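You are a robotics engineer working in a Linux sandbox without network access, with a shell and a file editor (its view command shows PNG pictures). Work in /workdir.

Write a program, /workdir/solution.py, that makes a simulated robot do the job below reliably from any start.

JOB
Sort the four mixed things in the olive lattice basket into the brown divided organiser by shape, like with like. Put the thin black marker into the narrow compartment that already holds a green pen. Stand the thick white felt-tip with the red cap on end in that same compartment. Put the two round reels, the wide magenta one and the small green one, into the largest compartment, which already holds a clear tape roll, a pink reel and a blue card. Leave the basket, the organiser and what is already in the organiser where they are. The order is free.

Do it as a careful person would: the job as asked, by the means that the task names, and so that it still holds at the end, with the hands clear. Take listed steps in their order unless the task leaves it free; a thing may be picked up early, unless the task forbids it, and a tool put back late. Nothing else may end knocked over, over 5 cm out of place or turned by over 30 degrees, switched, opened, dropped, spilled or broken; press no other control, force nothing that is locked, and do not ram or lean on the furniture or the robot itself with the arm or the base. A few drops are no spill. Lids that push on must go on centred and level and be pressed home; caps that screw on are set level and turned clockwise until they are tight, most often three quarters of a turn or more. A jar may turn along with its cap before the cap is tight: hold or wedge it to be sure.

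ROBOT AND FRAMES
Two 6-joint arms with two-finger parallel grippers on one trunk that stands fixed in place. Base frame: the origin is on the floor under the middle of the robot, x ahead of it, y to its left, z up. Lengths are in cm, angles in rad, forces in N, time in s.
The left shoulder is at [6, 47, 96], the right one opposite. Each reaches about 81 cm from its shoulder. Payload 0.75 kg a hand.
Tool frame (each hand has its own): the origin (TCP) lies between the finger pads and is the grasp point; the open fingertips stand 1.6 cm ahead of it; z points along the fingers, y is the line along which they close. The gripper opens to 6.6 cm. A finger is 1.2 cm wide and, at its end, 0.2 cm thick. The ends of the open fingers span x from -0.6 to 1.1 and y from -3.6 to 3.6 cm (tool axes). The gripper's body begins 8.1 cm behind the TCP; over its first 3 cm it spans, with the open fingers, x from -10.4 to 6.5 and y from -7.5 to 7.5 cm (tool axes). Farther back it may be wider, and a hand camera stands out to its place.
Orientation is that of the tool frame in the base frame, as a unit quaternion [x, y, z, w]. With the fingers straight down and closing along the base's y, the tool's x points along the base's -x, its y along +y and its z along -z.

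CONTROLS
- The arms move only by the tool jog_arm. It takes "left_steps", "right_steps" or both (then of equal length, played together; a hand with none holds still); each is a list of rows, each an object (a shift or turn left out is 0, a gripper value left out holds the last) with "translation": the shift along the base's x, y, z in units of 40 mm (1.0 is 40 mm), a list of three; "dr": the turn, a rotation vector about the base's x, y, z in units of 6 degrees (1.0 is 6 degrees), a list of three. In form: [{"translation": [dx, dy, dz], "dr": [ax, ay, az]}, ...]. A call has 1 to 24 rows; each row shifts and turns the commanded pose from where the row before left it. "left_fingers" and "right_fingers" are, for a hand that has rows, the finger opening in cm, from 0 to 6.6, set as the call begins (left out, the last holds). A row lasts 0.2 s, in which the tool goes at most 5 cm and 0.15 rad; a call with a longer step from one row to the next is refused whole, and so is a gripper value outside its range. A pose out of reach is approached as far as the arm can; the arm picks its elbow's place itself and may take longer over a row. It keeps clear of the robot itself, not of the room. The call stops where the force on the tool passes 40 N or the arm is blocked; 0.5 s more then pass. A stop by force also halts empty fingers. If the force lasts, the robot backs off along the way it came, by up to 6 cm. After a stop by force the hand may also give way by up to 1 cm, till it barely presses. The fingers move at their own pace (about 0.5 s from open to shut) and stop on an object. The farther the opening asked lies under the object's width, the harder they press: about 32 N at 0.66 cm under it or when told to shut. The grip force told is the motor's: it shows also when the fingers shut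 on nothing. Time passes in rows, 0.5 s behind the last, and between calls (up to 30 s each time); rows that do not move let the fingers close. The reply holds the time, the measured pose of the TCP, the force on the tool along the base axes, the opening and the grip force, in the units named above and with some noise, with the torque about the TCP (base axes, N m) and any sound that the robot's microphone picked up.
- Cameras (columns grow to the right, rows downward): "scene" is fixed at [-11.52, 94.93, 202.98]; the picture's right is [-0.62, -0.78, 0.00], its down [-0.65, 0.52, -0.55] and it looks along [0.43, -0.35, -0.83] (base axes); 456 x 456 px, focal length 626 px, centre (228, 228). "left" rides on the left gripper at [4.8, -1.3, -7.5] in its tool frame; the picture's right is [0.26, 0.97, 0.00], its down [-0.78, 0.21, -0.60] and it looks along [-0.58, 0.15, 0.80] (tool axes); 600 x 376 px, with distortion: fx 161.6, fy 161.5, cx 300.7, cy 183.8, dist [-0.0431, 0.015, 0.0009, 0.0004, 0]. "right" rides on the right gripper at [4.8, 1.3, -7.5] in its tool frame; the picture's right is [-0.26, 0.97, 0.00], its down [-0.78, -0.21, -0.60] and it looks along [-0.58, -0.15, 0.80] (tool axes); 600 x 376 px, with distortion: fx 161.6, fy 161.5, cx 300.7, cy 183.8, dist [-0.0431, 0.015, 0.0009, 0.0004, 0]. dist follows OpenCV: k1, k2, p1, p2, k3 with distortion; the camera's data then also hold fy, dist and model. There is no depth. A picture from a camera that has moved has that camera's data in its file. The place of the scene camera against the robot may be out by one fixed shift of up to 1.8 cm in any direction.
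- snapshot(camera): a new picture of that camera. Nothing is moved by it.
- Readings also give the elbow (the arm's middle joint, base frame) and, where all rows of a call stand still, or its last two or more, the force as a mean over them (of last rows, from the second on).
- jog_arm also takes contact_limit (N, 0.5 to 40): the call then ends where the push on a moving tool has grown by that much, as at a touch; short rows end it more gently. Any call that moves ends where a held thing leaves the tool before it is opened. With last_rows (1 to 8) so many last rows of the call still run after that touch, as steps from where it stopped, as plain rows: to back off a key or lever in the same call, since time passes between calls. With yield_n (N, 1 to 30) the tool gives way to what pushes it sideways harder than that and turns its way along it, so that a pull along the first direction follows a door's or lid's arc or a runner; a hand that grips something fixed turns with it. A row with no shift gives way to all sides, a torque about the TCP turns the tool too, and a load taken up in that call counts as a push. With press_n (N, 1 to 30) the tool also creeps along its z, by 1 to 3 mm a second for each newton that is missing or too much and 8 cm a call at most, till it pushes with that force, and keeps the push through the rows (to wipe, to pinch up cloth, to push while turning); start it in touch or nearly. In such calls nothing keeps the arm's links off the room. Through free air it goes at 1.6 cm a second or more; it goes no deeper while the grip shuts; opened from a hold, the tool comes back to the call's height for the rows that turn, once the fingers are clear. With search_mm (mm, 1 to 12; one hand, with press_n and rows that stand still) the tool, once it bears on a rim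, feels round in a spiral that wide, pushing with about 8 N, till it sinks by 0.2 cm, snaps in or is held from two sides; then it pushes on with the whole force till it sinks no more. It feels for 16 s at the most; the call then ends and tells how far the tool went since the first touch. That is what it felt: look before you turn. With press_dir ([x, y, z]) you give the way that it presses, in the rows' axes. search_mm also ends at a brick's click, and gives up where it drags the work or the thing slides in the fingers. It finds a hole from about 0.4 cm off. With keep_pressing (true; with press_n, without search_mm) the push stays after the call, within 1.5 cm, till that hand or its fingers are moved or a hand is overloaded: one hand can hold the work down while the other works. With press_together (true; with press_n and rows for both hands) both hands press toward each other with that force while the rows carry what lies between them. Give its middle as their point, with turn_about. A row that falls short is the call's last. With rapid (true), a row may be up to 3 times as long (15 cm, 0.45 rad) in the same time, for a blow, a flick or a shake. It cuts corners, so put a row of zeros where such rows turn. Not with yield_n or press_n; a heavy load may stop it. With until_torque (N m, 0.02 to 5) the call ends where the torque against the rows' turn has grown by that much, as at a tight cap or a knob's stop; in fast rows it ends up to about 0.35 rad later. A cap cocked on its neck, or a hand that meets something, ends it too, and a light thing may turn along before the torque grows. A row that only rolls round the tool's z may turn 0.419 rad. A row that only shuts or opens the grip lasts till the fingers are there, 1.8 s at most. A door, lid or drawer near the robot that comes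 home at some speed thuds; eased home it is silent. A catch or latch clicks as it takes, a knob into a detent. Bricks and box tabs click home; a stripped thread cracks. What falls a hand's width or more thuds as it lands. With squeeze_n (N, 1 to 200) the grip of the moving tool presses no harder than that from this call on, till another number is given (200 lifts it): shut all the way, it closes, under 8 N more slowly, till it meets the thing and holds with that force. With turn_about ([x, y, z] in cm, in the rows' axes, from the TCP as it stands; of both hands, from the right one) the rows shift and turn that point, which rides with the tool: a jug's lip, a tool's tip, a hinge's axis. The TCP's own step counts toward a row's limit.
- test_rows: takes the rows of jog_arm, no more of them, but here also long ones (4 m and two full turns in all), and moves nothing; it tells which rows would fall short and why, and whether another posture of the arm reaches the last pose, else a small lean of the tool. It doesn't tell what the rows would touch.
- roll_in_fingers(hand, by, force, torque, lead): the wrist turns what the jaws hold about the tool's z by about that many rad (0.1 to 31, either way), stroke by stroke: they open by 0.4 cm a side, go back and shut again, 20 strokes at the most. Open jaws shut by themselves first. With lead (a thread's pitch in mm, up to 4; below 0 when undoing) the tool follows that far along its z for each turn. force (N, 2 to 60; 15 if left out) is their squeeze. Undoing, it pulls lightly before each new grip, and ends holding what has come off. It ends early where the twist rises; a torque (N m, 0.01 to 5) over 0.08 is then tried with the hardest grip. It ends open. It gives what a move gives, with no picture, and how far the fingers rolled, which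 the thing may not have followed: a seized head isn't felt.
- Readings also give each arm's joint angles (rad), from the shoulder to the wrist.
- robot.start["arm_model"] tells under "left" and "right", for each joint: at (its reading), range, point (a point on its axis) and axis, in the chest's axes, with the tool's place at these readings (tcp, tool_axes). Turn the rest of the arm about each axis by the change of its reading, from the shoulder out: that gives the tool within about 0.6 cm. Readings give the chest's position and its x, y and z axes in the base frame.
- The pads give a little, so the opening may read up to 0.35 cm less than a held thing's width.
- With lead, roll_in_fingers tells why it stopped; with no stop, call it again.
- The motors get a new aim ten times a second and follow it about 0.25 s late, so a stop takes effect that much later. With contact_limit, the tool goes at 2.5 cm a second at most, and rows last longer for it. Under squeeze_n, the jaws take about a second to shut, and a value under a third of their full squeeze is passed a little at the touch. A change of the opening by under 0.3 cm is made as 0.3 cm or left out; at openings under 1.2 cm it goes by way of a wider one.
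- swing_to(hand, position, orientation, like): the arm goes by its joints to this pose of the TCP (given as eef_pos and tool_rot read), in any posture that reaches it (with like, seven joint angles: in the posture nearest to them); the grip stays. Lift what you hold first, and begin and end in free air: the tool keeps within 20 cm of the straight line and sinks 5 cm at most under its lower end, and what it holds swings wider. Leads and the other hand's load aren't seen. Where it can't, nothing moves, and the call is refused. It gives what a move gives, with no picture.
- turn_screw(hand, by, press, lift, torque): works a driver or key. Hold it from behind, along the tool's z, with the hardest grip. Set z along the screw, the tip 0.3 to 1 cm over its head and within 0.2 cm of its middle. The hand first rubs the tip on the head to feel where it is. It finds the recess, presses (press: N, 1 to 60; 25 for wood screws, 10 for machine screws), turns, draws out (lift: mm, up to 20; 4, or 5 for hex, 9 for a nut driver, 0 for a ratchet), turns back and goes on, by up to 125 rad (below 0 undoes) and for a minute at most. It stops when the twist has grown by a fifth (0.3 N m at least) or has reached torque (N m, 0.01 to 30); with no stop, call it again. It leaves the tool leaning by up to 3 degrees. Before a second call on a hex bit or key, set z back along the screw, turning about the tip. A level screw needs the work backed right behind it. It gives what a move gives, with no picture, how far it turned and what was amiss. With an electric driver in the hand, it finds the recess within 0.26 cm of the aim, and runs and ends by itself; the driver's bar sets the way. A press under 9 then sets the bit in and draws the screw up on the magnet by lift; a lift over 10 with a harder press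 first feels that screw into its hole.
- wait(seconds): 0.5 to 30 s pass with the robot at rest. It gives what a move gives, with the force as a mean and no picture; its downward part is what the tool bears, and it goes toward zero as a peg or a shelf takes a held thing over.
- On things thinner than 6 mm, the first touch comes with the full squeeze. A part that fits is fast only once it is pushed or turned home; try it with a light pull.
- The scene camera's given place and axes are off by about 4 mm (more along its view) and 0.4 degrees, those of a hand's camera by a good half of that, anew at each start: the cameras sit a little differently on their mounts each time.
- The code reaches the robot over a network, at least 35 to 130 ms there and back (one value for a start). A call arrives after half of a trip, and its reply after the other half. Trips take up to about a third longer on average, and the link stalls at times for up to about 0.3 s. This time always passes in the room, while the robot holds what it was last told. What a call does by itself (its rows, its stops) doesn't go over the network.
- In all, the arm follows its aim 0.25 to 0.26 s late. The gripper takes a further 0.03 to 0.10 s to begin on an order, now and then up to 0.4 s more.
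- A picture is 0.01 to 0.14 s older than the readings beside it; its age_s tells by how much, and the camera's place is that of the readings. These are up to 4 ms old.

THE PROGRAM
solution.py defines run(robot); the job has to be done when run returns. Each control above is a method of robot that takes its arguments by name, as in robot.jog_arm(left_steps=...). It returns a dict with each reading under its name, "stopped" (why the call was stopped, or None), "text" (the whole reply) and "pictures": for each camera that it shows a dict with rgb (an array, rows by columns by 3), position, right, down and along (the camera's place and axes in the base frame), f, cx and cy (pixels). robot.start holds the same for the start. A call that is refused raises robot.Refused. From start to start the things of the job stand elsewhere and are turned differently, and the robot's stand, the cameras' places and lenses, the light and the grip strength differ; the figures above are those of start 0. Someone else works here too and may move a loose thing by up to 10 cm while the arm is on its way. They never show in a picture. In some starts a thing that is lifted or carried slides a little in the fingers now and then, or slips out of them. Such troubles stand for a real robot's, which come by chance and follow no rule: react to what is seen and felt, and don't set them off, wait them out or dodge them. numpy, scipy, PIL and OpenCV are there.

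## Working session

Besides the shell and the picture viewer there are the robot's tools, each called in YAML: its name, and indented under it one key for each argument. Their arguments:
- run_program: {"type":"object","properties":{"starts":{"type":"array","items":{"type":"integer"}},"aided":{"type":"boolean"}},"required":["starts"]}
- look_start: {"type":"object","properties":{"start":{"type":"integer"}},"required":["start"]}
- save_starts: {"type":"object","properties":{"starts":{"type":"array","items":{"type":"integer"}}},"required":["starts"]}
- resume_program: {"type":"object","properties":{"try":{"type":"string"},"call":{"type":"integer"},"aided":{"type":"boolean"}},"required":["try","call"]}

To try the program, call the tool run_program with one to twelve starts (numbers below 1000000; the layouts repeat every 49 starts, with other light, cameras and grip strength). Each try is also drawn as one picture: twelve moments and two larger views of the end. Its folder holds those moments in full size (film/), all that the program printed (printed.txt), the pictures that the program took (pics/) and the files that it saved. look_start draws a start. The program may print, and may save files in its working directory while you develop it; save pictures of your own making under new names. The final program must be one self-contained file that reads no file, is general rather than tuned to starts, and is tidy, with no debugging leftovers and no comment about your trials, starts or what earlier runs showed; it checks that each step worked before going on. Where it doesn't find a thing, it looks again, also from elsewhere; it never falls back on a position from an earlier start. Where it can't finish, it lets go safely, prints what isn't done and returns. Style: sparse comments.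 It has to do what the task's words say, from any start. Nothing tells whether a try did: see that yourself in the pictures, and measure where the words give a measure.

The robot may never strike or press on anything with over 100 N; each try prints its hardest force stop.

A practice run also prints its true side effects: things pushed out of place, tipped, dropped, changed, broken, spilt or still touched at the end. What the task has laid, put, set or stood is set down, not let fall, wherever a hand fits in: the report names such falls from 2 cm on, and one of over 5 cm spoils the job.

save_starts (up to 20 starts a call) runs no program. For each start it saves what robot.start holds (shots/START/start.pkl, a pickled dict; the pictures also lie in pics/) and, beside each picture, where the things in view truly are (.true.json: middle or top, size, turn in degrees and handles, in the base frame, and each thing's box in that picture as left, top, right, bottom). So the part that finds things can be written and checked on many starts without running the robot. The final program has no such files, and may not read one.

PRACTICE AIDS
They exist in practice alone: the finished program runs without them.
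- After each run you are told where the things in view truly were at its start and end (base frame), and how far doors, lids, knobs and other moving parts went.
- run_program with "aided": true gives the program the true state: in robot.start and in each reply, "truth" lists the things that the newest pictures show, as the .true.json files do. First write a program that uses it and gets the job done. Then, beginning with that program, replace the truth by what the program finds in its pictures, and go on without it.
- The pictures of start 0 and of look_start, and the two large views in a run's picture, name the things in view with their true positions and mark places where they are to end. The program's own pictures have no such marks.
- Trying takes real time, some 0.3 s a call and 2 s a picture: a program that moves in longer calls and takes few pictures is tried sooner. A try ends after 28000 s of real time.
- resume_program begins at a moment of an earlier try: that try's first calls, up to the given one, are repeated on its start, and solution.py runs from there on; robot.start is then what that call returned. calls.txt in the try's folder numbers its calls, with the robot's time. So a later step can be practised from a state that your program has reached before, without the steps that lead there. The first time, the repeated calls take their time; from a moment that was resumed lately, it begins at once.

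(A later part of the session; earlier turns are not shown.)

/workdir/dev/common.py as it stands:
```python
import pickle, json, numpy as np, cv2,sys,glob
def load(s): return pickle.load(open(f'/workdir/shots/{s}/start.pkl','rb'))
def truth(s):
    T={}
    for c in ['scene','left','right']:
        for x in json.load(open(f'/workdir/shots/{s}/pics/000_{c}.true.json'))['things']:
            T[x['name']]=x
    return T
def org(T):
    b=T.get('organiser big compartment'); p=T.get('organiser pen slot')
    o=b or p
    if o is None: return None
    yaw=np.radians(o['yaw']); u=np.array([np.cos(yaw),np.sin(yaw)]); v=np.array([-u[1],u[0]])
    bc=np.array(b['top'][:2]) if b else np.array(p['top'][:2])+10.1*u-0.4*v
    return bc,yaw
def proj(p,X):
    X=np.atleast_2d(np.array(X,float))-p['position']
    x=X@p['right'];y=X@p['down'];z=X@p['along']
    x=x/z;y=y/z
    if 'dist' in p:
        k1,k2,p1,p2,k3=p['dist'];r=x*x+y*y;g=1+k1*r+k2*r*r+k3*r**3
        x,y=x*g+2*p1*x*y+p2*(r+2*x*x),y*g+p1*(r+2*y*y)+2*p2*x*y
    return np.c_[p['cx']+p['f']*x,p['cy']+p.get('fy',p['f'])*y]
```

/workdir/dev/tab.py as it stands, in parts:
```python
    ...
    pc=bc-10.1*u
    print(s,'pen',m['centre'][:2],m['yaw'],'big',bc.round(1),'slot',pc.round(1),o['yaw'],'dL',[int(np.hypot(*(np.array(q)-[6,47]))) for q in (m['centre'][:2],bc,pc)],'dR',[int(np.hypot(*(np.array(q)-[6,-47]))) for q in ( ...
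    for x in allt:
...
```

run_program:
  starts: [0,7,8]
  aided: true

```text
start 0: the program ran to its end; ended at 78 s after 87 calls; force stops 0; side effects: none; picture: runs/006_start0/film.png
truly, at the start (base frame, cm): black marker middle [46.7, 75.0, 76.8], turned -45.0 degrees; organiser pen slot top [58.2, 40.6, 76.6], turned 53.0 degrees; marker pen middle [43.8, 72.1, 77.2], turned -45.0 degrees; magenta ribbon reel middle [42.6, 65.9, 77.1], turned -45.0 degrees; organiser big compartment top [64.6, 48.4, 76.6], turned 53.0 degrees; green thread reel middle [37.8, 68.9, 77.3], turned -45.0 degrees; cardboard offcut middle [52.2, 50.0, 81.9], turned 139.0 degrees; stick stub middle [51.7, 47.5, 81.2], turned -131.0 degrees; stick stub middle [53.3, 46.3, 81.2], turned -127.0 degrees; half stick middle [55.1, 53.0, 81.5], turned 49.0 degrees; stick stub middle [55.1, 51.6, 81.2], turned 49.0 degrees; half stick middle [55.6, 50.7, 81.0], turned 49.0 degrees; long stick offcut middle [56.7, 50.4, 81.5], turned 49.0 degrees; blue card sheet middle [58.9, 47.2, 80.9], its own corners [[58.3, 44.4, 76.6], [61.6, 48.2, 76.6], [59.6, 50.0, 85.2], [56.5, 46.1, 85.3]], 43% lying open; pink ribbon middle [61.2, 43.3, 82.6], its own corners [[55.3, 43.0, 82.6], [55.4, 42.4, 82.6], [67.1, 43.6, 82.6], [67.0, 44.2, 82.6]], 100% lying open; olive lattice basket middle [42.4, 70.7, 78.3], turned -45.0 degrees
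truly, at the end (base frame, cm): black marker middle [46.7, 75.0, 76.8], turned -45.0 degrees; marker pen middle [43.8, 72.1, 77.2], turned -45.0 degrees; magenta ribbon reel middle [42.6, 65.9, 77.1], turned -45.0 degrees; green thread reel middle [37.8, 68.9, 77.3], turned -45.0 degrees; pink ribbon middle [61.2, 43.3, 82.6], its own corners [[55.3, 43.0, 82.6], [55.4, 42.4, 82.6], [67.1, 43.6, 82.6], [67.0, 44.2, 82.6]], 100% lying open; stick stub middle [52.8, 45.8, 81.4], turned -130.0 degrees; stick stub middle [53.3, 46.3, 81.2], turned -127.0 degrees; stick stub middle [52.1, 46.4, 81.4], turned -130.0 degrees; stick stub middle [52.4, 46.8, 81.3], turned -130.0 degrees; stick stub middle [51.3, 47.0, 81.4], turned -130.0 degrees; stick stub middle [51.5, 47.2, 81.3], turned -130.0 degrees; stick stub middle [51.7, 47.5, 81.2], turned -131.0 degrees; long stick offcut middle [56.7, 50.4, 81.5], turned 49.0 degrees; cardboard offcut middle [52.2, 50.0, 81.9], turned 139.0 degrees; half stick middle [55.6, 50.7, 81.0], turned 49.0 degrees; stick stub middle [55.1, 51.6, 81.2], turned 49.0 degrees

start 7: the program ran to its end; ended at 66 s after 81 calls; force stops 0; side effects: none; picture: runs/006_start7/film.png
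truly, at the start (base frame, cm): black marker middle [67.9, -53.7, 76.8], turned -135.0 degrees; organiser pen slot top [35.1, -82.2, 76.6], turned 69.0 degrees; marker pen middle [65.1, -50.9, 77.2], turned -135.0 degrees; magenta ribbon reel middle [58.9, -49.7, 77.1], turned -135.0 degrees; organiser big compartment top [39.2, -73.0, 76.6], turned 69.0 degrees; green thread reel middle [61.9, -44.9, 77.3], turned -135.0 degrees; craft stick middle [31.9, -65.0, 80.6], turned 65.0 degrees; craft stick middle [33.0, -65.5, 80.7], turned 65.0 degrees; craft stick middle [34.1, -65.9, 80.6], turned 65.0 degrees; narrow tape roll middle [40.4, -70.3, 80.6], turned 159.0 degrees; pink ribbon reel middle [40.4, -70.3, 80.2], turned 159.0 degrees; half stick middle [28.7, -71.1, 81.5], turned 65.0 degrees; half stick middle [29.5, -71.6, 81.4], turned 65.0 degrees; olive lattice basket middle [63.7, -49.5, 78.3], turned -135.0 degrees; long stick offcut middle [31.3, -72.5, 81.7], turned 65.0 degrees; half stick middle [29.3, -72.1, 81.3], turned 65.0 degrees
truly, at the end (base frame, cm): black marker middle [67.9, -53.7, 76.8], turned -135.0 degrees; organiser pen slot top [35.1, -82.2, 76.6], turned 69.0 degrees; marker pen middle [65.1, -50.9, 77.2], turned -135.0 degrees; magenta ribbon reel middle [58.9, -49.7, 77.1], turned -135.0 degrees; organiser big compartment top [39.2, -73.0, 76.6], turned 69.0 degrees; green thread reel middle [61.9, -44.9, 77.3], turned -135.0 degrees; pink ribbon middle [37.2, -78.8, 82.6], its own corners [[31.7, -80.8, 82.6], [31.9, -81.3, 82.6], [42.8, -76.9, 82.6], [42.6, -76.4, 82.6]], 100% lying open; green pen middle [36.8, -82.1, 80.3], turned -24.0 degrees; stick stub middle [28.8, -78.1, 81.2], turned -111.0 degrees; blue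 card sheet middle [34.0, -75.7, 80.9], its own corners [[34.2, -78.5, 76.6], [36.4, -74.1, 76.6], [33.8, -72.8, 85.1], [31.9, -77.4, 85.2]], 39% lying open; stick stub middle [27.9, -77.8, 81.3], turned -114.0 degrees; stick stub middle [27.0, -77.4, 81.2], turned -116.0 degrees; long stick offcut middle [31.0, -73.2, 81.5], turned 65.0 degrees; long stick offcut middle [31.3, -72.5, 81.7], turned 65.0 degrees; cardboard offcut middle [26.8, -74.8, 81.9], turned 155.0 degrees; half stick middle [29.9, -73.2, 81.0], turned 65.0 degrees

start 8: the program ran to its end; ended at 83 s after 89 calls; force stops 0; side effects: none; picture: runs/006_start8/film.png
truly, at the start (base frame, cm): black marker middle [46.0, 15.0, 76.8], turned -90.0 degrees; organiser pen slot top [40.5, -5.0, 76.6], turned -70.0 degrees; marker pen middle [42.0, 15.0, 77.2], turned -90.0 degrees; magenta ribbon reel middle [36.7, 11.5, 77.1], turned -90.0 degrees; organiser big compartment top [43.5, -14.7, 76.6], turned -70.0 degrees; green thread reel middle [35.5, 17.0, 77.3], turned -90.0 degrees; pink ribbon middle [41.1, -9.0, 82.6], its own corners [[44.0, -3.9, 82.6], [43.5, -3.7, 82.6], [38.1, -14.1, 82.6], [38.7, -14.4, 82.6]], 100% lying open; green pen middle [39.3, -6.3, 80.3], turned -163.0 degrees; blue card sheet middle [45.6, -9.3, 80.9], its own corners [[43.6, -7.2, 76.6], [44.9, -12.1, 76.6], [47.5, -11.4, 85.2], [46.0, -6.7, 85.3]], 40% lying open; narrow tape roll middle [44.3, -17.6, 80.6], turned 20.0 degrees; pink ribbon reel middle [44.3, -17.6, 80.2], turned 20.0 degrees; stick stub middle [47.9, -4.0, 81.2], turned 110.0 degrees; long stick offcut middle [49.5, -9.2, 81.5], turned -74.0 degrees; long stick offcut middle [49.7, -9.9, 81.7], turned -74.0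 degrees; brown desk organiser middle [46.2, -11.5, 79.3], turned -70.0 degrees; stick stub middle [49.7, -3.4, 81.2], turned 105.0 degrees
truly, at the end (base frame, cm): black marker middle [46.0, 15.0, 76.8], turned -90.0 degrees; organiser pen slot top [40.5, -5.0, 76.6], turned -70.0 degrees; marker pen middle [42.0, 15.0, 77.2], turned -90.0 degrees; magenta ribbon reel middle [36.7, 11.5, 77.1], turned -90.0 degrees; organiser big compartment top [43.5, -14.7, 76.6], turned -70.0 degrees; green thread reel middle [35.5, 17.0, 77.3], turned -90.0 degrees; pink ribbon middle [41.1, -9.0, 82.6], its own corners [[44.0, -3.9, 82.6], [43.5, -3.7, 82.6], [38.1, -14.1, 82.6], [38.7, -14.4, 82.6]], 100% lying open; green pen middle [39.3, -6.3, 80.3], turned -163.0 degrees; blue card sheet middle [45.6, -9.3, 80.9], its own corners [[43.6, -7.2, 76.6], [44.9, -12.1, 76.6], [47.5, -11.4, 85.2], [46.0, -6.7, 85.3]], 40% lying open; stick stub middle [47.9, -4.0, 81.2], turned 110.0 degrees; long stick offcut middle [49.5, -9.2, 81.5], turned -74.0 degrees; long stick offcut middle [49.7, -9.9, 81.7], turned -74.0 degrees; stick stub middle [49.7, -3.4, 81.2], turned 105.0 degrees; cardboard offcut middle [51.6, -5.2, 81.9], turned 16.0 degrees; half stick middle [50.3, -8.5, 81.0], turned -74.0 degrees; half stick middle [50.5, -9.2, 81.3], turned -74.0 degrees
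```

```bash
cd /workdir; cat runs/006_start*/printed.txt | cut -c1-200; cat > /tmp/t.py <<'E'
import sys; sys.path.insert(0,'/workdir/dev')
from common import *;from kin import *
L=pickle.load(open('/workdir/runs/006_start0/log.pkl','rb'))
print([l[0] for l in L])
ims=[]
for i,(tag,h,r,p) in enumerate(L):
    if tag=='up': continue
    im=p['rgb'][:,:,::-1].copy();cv2.putText(im,f'{i} {tag}',(5,20),0,0.6,(0,0,255),2);ims.append(im)
ims=ims[:7]+ims[8:]
ims=ims[:15]
while len(ims)%3: ims.append(ims[0]*0)
cv2.imwrite('/tmp/a.png',np.vstack([np.hstack(ims[i:i+3]) for i in range(0,len(ims),3)]))
E
python3 /tmp/t.py
```

```text
['basket', 'magenta ribbon reel', 'green thread reel', 'up', 'marker pen', 'up', 'marker pen', 'up', 'black marker', 'up', 'black marker', 'basket', 'org', 'reel', 'reel', 'reel', 'org', 'pen', 'pen', 'up', 'pen', 'pen', 'up', 'pen', 'pen', 'up', 'pen', 'pen', 'up']
```

View /tmp/a.png

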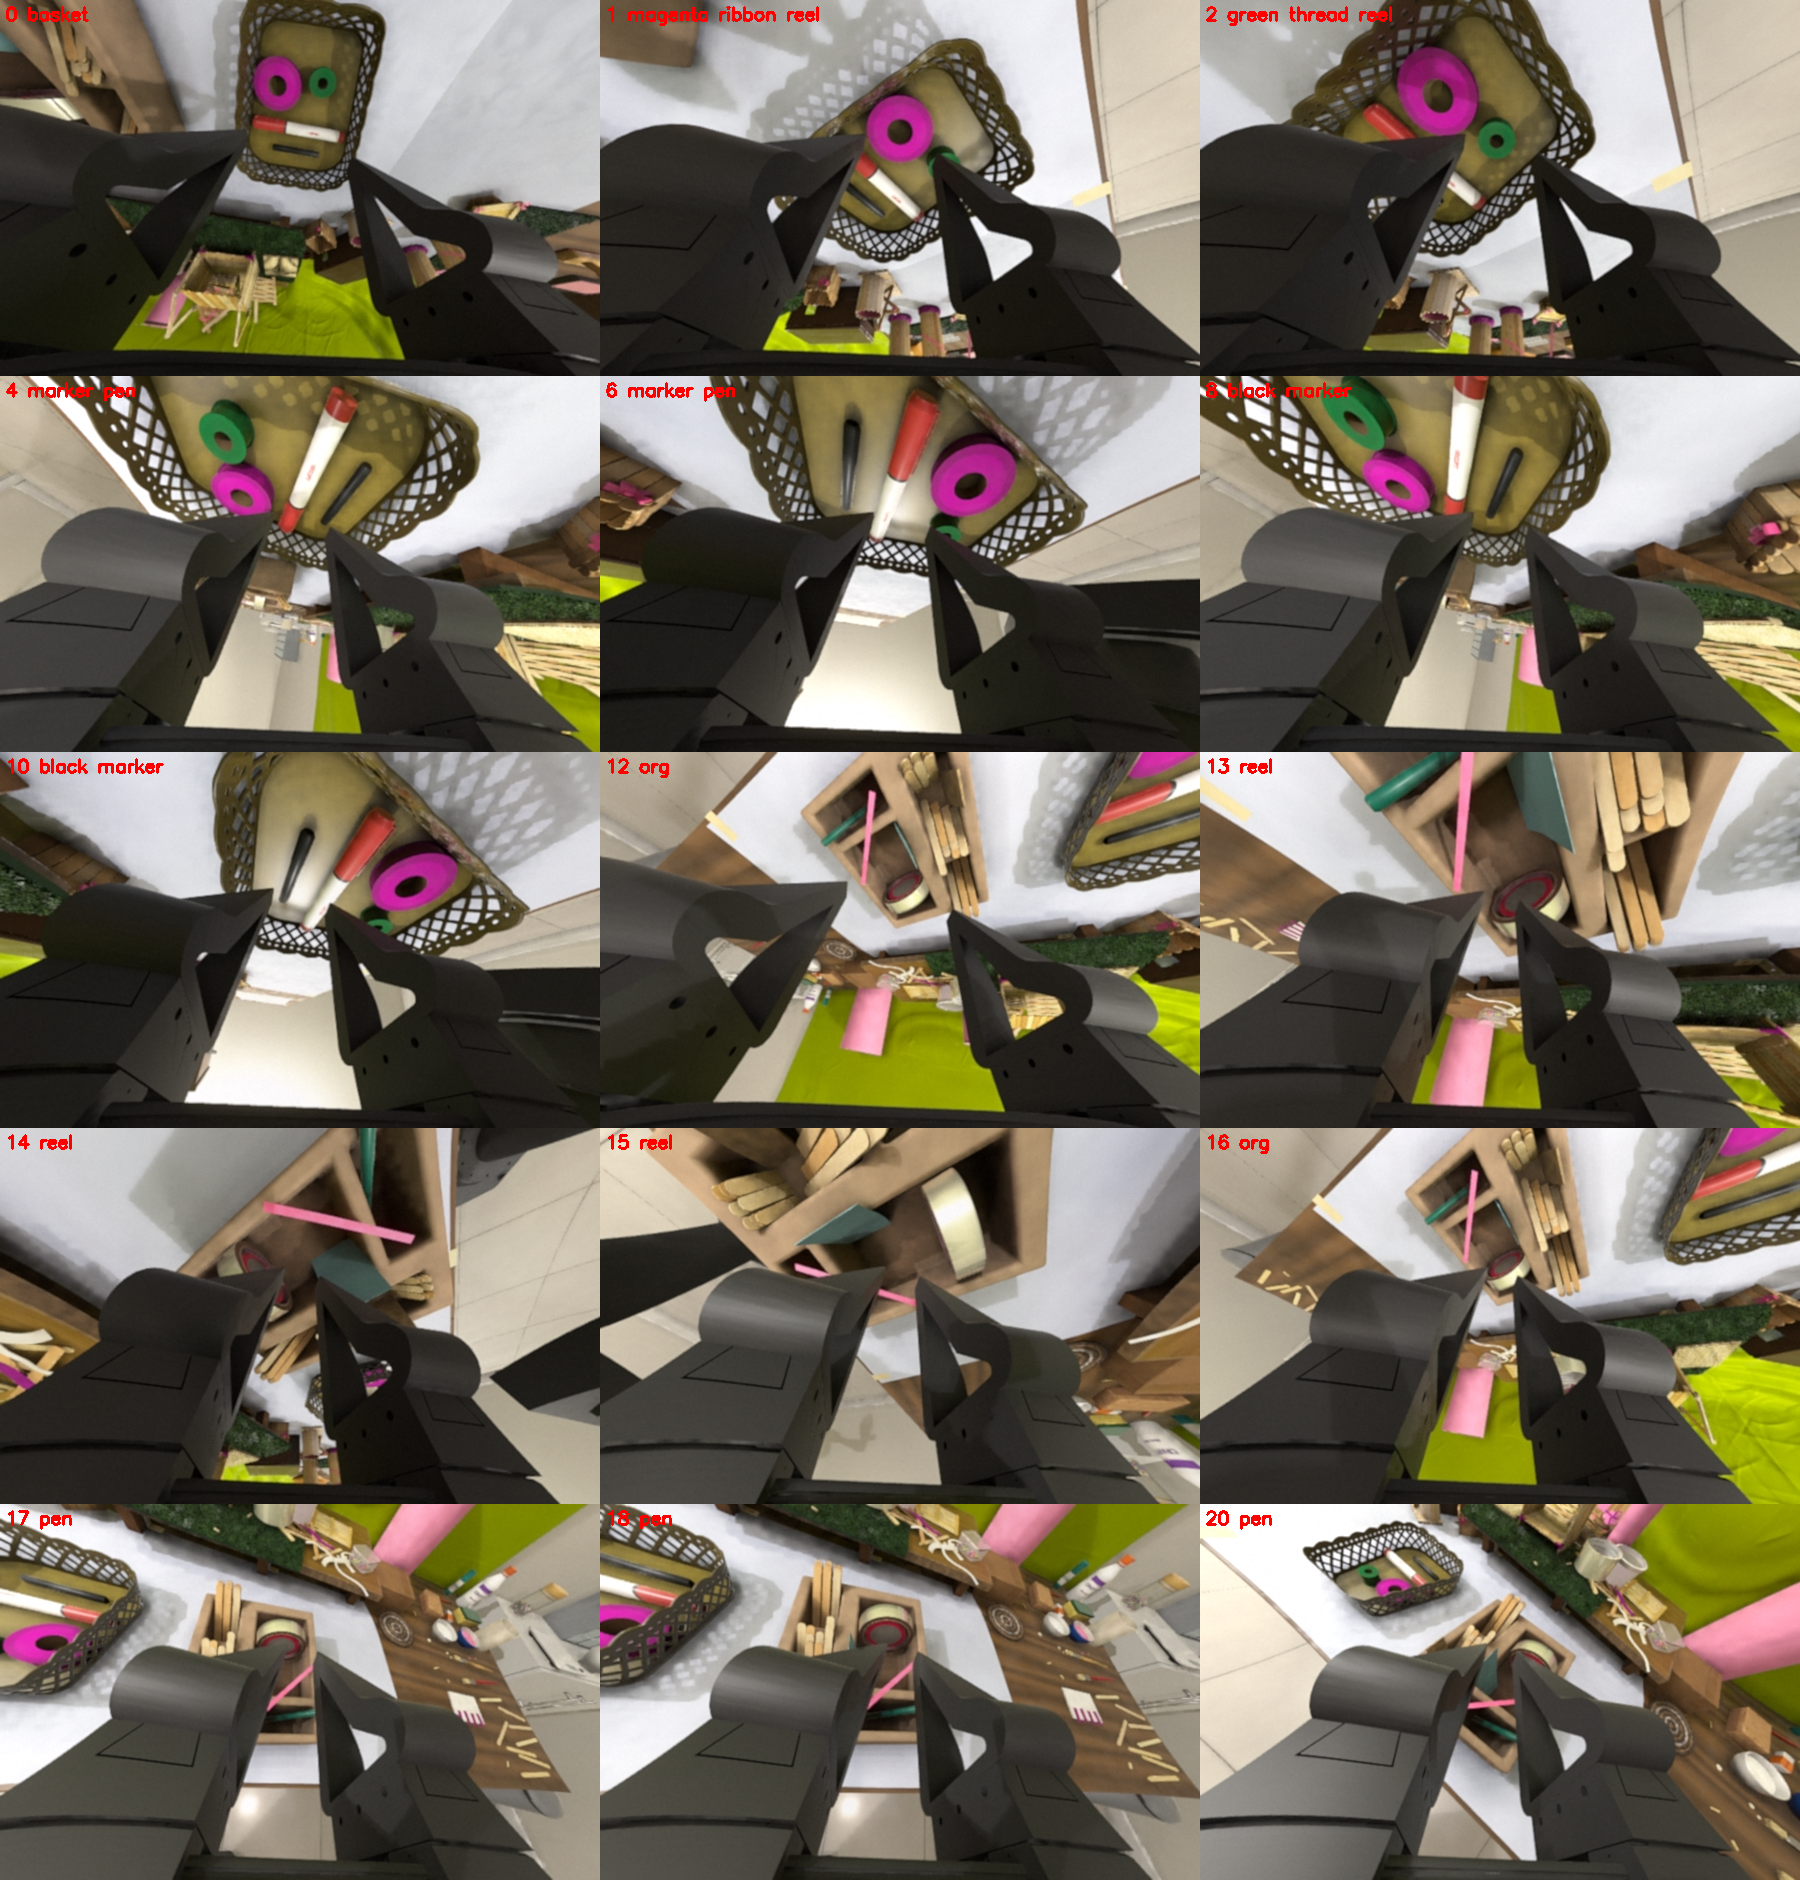

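```bash
cd /workdir; cat > /tmp/t.py <<'E'
import sys; sys.path.insert(0,'/workdir/dev')
from common import *
S=20
def rect(p,c,yaw,z,ur,vr):
    uu,vv=np.meshgrid(np.arange(ur[0],ur[1],1/S),np.arange(vr[1],vr[0],-1/S))
    u=np.array([np.cos(yaw),np.sin(yaw),0]);v=np.array([-u[1],u[0],0])
    X=np.r_[c,z]+uu.reshape(-1,1)*u+vv.reshape(-1,1)*v
    uv=proj(p,X).astype(np.float32).reshape(uu.shape+(2,))
    return cv2.remap(p['rgb'][:,:,::-1],uv[...,0],uv[...,1],cv2.INTER_CUBIC)
def grid(im,ur,vr):
    im=cv2.resize(im,None,fx=1.6,fy=1.6,interpolation=cv2.INTER_CUBIC);s=int(S*1.6);o=im.copy()
    for z in range(ur[0],ur[1]):
        cv2.line(o,((z-ur[0])*s,0),((z-ur[0])*s,im.shape[0]),(0,255,255) if z%5 else (0,0,255),1);cv2.putText(im,str(z),((z-ur[0])*s,12),0,0.4,(255,0,0),1)
    for a in range(vr[0],vr[1]):
        cv2.line(o,(0,(vr[1]-a)*s),(im.shape[1],(vr[1]-a)*s),(0,255,255) if a%5 else (0,0,255),1);cv2.putText(im,str(a),(0,(vr[1]-a)*s),0,0.4,(255,0,0),1)
    return cv2.addWeighted(im,.8,o,.2,0)
ur=(-16,12);vr=(-9,16)
ims=[]
for s in range(49):
    d=load(s);o=org(truth(s))
    if o is None: continue
    p=d['pictures']['scene']
    if p['f']/np.linalg.norm(np.r_[o[0],80]-p['position'])<4.5: continue
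    ims.append(rect(p,o[0],o[1],82.6,ur,vr).astype(np.float32))
def pink(im): return cv2.GaussianBlur(np.clip((np.minimum(im[...,2]-im[...,1]-20,im[...,0]-im[...,1]+15)),0,25),(0,0),3)
ref=np.zeros(ims[0].shape[:2],np.float32)
cv2.fillPoly(ref,[np.int32([[(a-ur[0])*S*16,(vr[1]-b)*S*16] for a,b in [(-9.95,4.15),(-10.4,3.7),(-2.35,-4.85),(-1.9,-4.45)]])],25,shift=4);ref=cv2.GaussianBlur(ref,(0,0),3)
al=[]
for im in ims:
    c=cv2.matchTemplate(cv2.copyMakeBorder(pink(im),60,60,60,60,0),ref,cv2.TM_CCORR);_,m,_,l=cv2.minMaxLoc(c)
    al.append(cv2.warpAffine(im,np.float32([[1,0,60-l[0]],[0,1,60-l[1]]]),im.shape[1::-1]))
al=np.array(al)
def gm(im):
    g=np.log(cv2.GaussianBlur(im,(0,0),1.5)+10);return np.sqrt((cv2.Sobel(g,5,1,0)**2+cv2.Sobel(g,5,0,1)**2).sum(2))
G=np.mean([np.minimum(gm(a),1.2) for a in al],0)
cv2.imwrite('/tmp/a.png',np.hstack([grid(np.median(al,0).astype(np.uint8),ur,vr),grid(cv2.cvtColor((G/G.max()*255).astype(np.uint8),cv2.COLOR_GRAY2BGR),ur,vr)]))
ur=(-12,12);vr=(-14,14);out=[]
for z in (80.4,76.5):
  al=[]
  for s in range(49):
    d=load(s);T=truth(s);p=d['pictures']['scene'];m=T['marker pen'];yaw=np.radians(m['yaw'])
    c=np.array(m['centre'][:2])-2*np.array([-np.sin(yaw),np.cos(yaw)])
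    if p['f']/np.linalg.norm(np.r_[c,80]-p['position'])<4.5: continue
    q=np.array(T['magenta ribbon reel']['centre'])
    im=rect(p,q[:2],yaw,77.6,(-6,6),(-6,6)).astype(float);k=(np.minimum(im[...,0],im[...,2])-im[...,1]>40)
    y,x=np.nonzero(k);du,dv=x.mean()/S-6,6-y.mean()/S
    c=c+du*np.array([np.cos(yaw),np.sin(yaw)])+dv*np.array([-np.sin(yaw),np.cos(yaw)])
    al.append(rect(p,c,yaw,z,ur,vr))
  out.append(grid(np.median(al,0).astype(np.uint8),ur,vr))
cv2.imwrite('/tmp/b.png',np.hstack(out))
E
python3 /tmp/t.py
```

```text
(no output)
```

View /tmp/a.png

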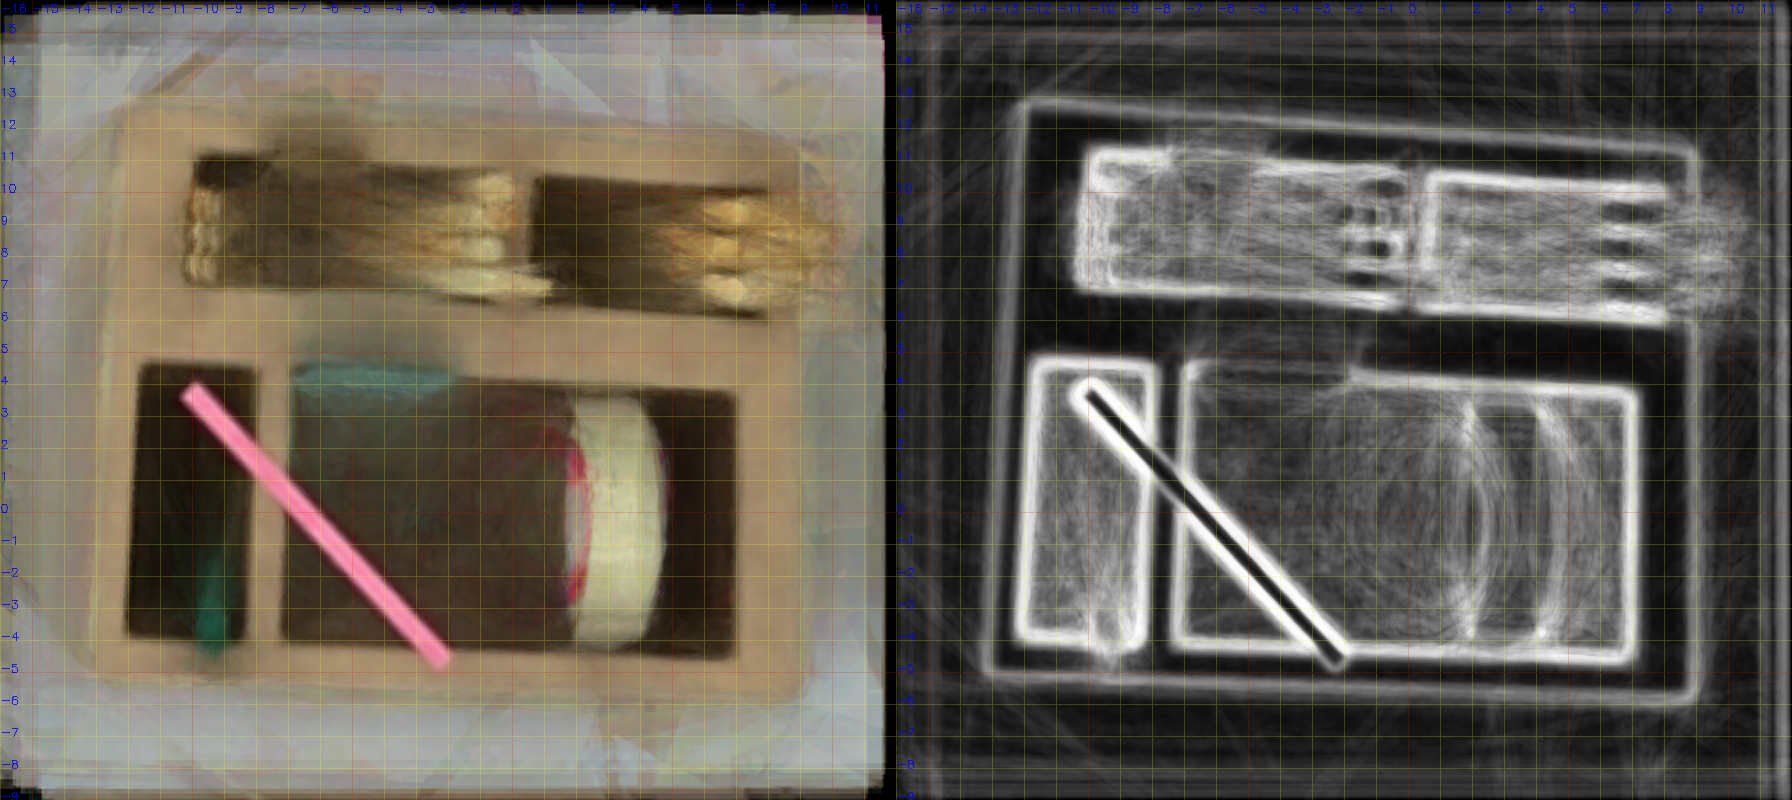

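View /tmp/b.png

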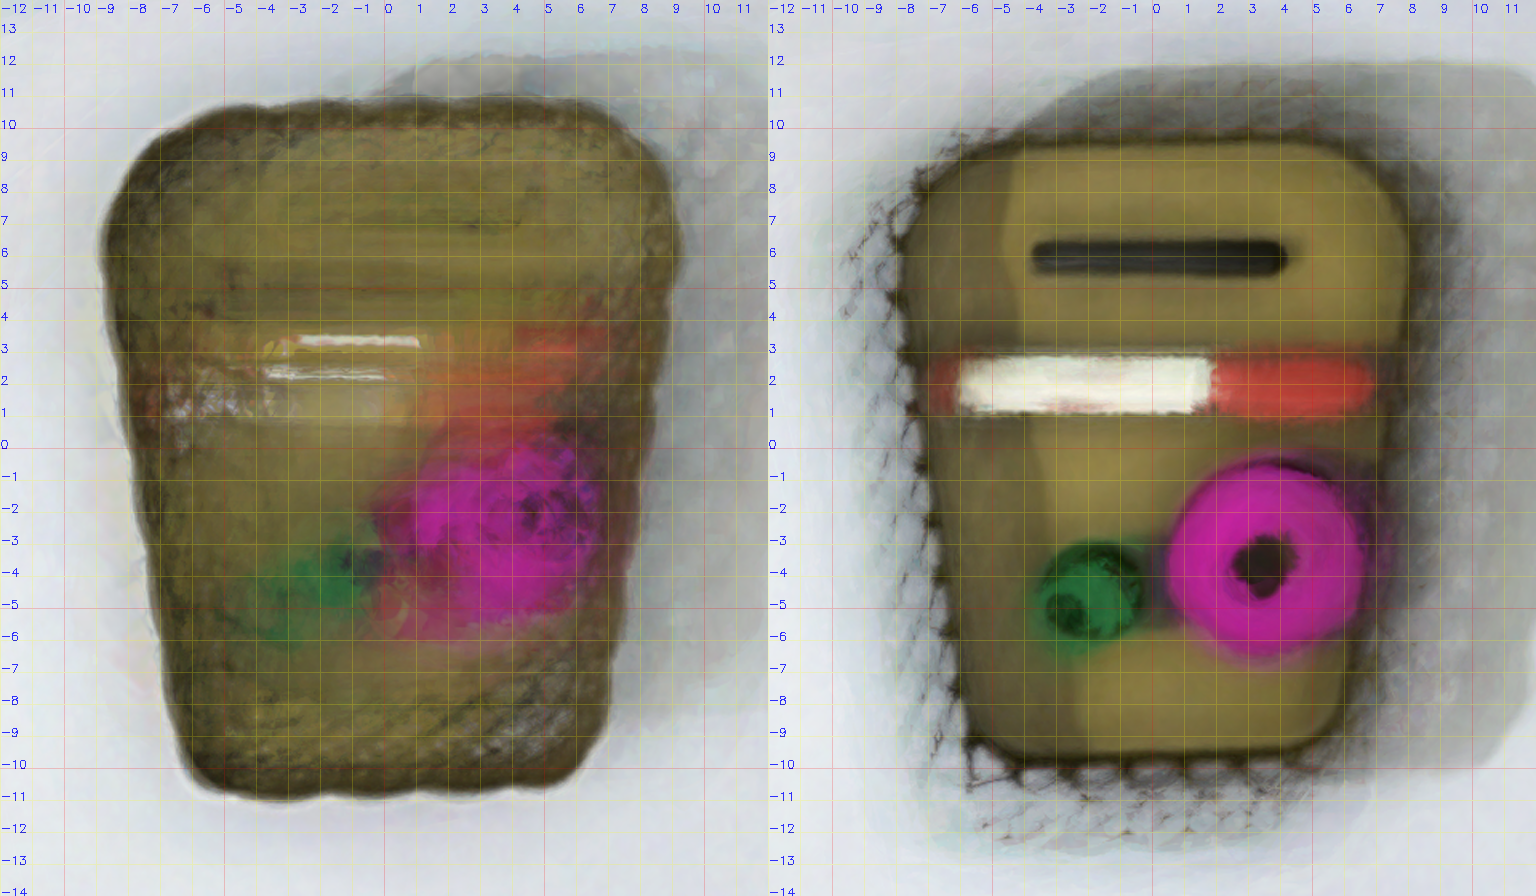

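```bash
cd /workdir
cat > /tmp/t.py <<'E'
import sys; sys.path.insert(0,'/workdir/dev')
from common import *;from kin import *
def crop(im,x,y,w,h,s):
    return cv2.resize(im[y:y+h,x:x+w,::-1],None,fx=s,fy=s,interpolation=cv2.INTER_CUBIC)
rows=[]
for cam,ss in (('right',(0,5,19,4)),('left',(1,6,7,13))):
  r=[]
  for s in ss:
    d=load(s);p=d['pictures'][cam];R=Rot.from_quat(d[cam+'_tool_rot']).as_matrix();t=np.array(d[cam+'_eef_pos'])
    im=crop(p['rgb'],230,120,150,70,3)
    for z,col in ((1.6,(0,0,255)),(0,(0,255,0))):
      for y in (-3.3,3.3):
        for x in (-.4,.4):
            q=(proj(p,t+R@[x,y,z])[0]-[230,120]+.5)*3-.5;cv2.circle(im,tuple(np.int32(q.round())),2,col,-1)
    r.append(im)
  rows.append(np.hstack(r))
L=pickle.load(open('/workdir/runs/006_start0/log.pkl','rb'))
a=np.hstack([crop(L[4][3]['rgb'],190,0,200,165,4.5),crop(L[6][3]['rgb'],230,0,200,165,4.5)])
rows.append(a)
cv2.imwrite('/tmp/a.png',np.vstack(rows))
for s in (0,1,2,7):
  d=load(s)
  for cam in ('left','right'):
    p=d['pictures'][cam];R=Rot.from_quat(d[cam+'_tool_rot']).as_matrix();t=np.array(d[cam+'_eef_pos'])
    print(s,cam,(R.T@(p['position']-t)).round(2),(R.T@p['right']).round(3),(R.T@p['along']).round(3),p['cx'],p['cy'],p['fy'])
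E
python3 /tmp/t.py
```

```text
0 left [ 4.88 -1.33 -7.46] [0.255 0.967 0.001] [-0.58   0.152  0.8  ] 300.7 183.8 161.5
0 right [ 4.7   1.22 -7.47] [-0.257  0.966  0.   ] [-0.578 -0.154  0.802] 300.7 183.8 161.5
1 left [ 4.66 -1.31 -7.48] [0.257 0.966 0.001] [-0.576  0.152  0.803] 300.7 183.8 161.5
1 right [ 4.77  1.35 -7.48] [-0.256  0.967  0.001] [-0.577 -0.154  0.802] 300.7 183.8 161.5
2 left [ 4.74 -1.21 -7.49] [0.257 0.966 0.001] [-0.578  0.153  0.801] 300.7 183.8 161.5
2 right [ 4.85  1.26 -7.49] [-0.256  0.967  0.001] [-0.578 -0.153  0.802] 300.7 183.8 161.5
7 left [ 4.71 -1.22 -7.48] [ 0.258  0.966 -0.001] [-0.576  0.154  0.803] 300.7 183.8 161.5
7 right [ 4.81  1.28 -7.52] [-0.254  0.967 -0.001] [-0.576 -0.151  0.803] 300.7 183.8 161.5
```

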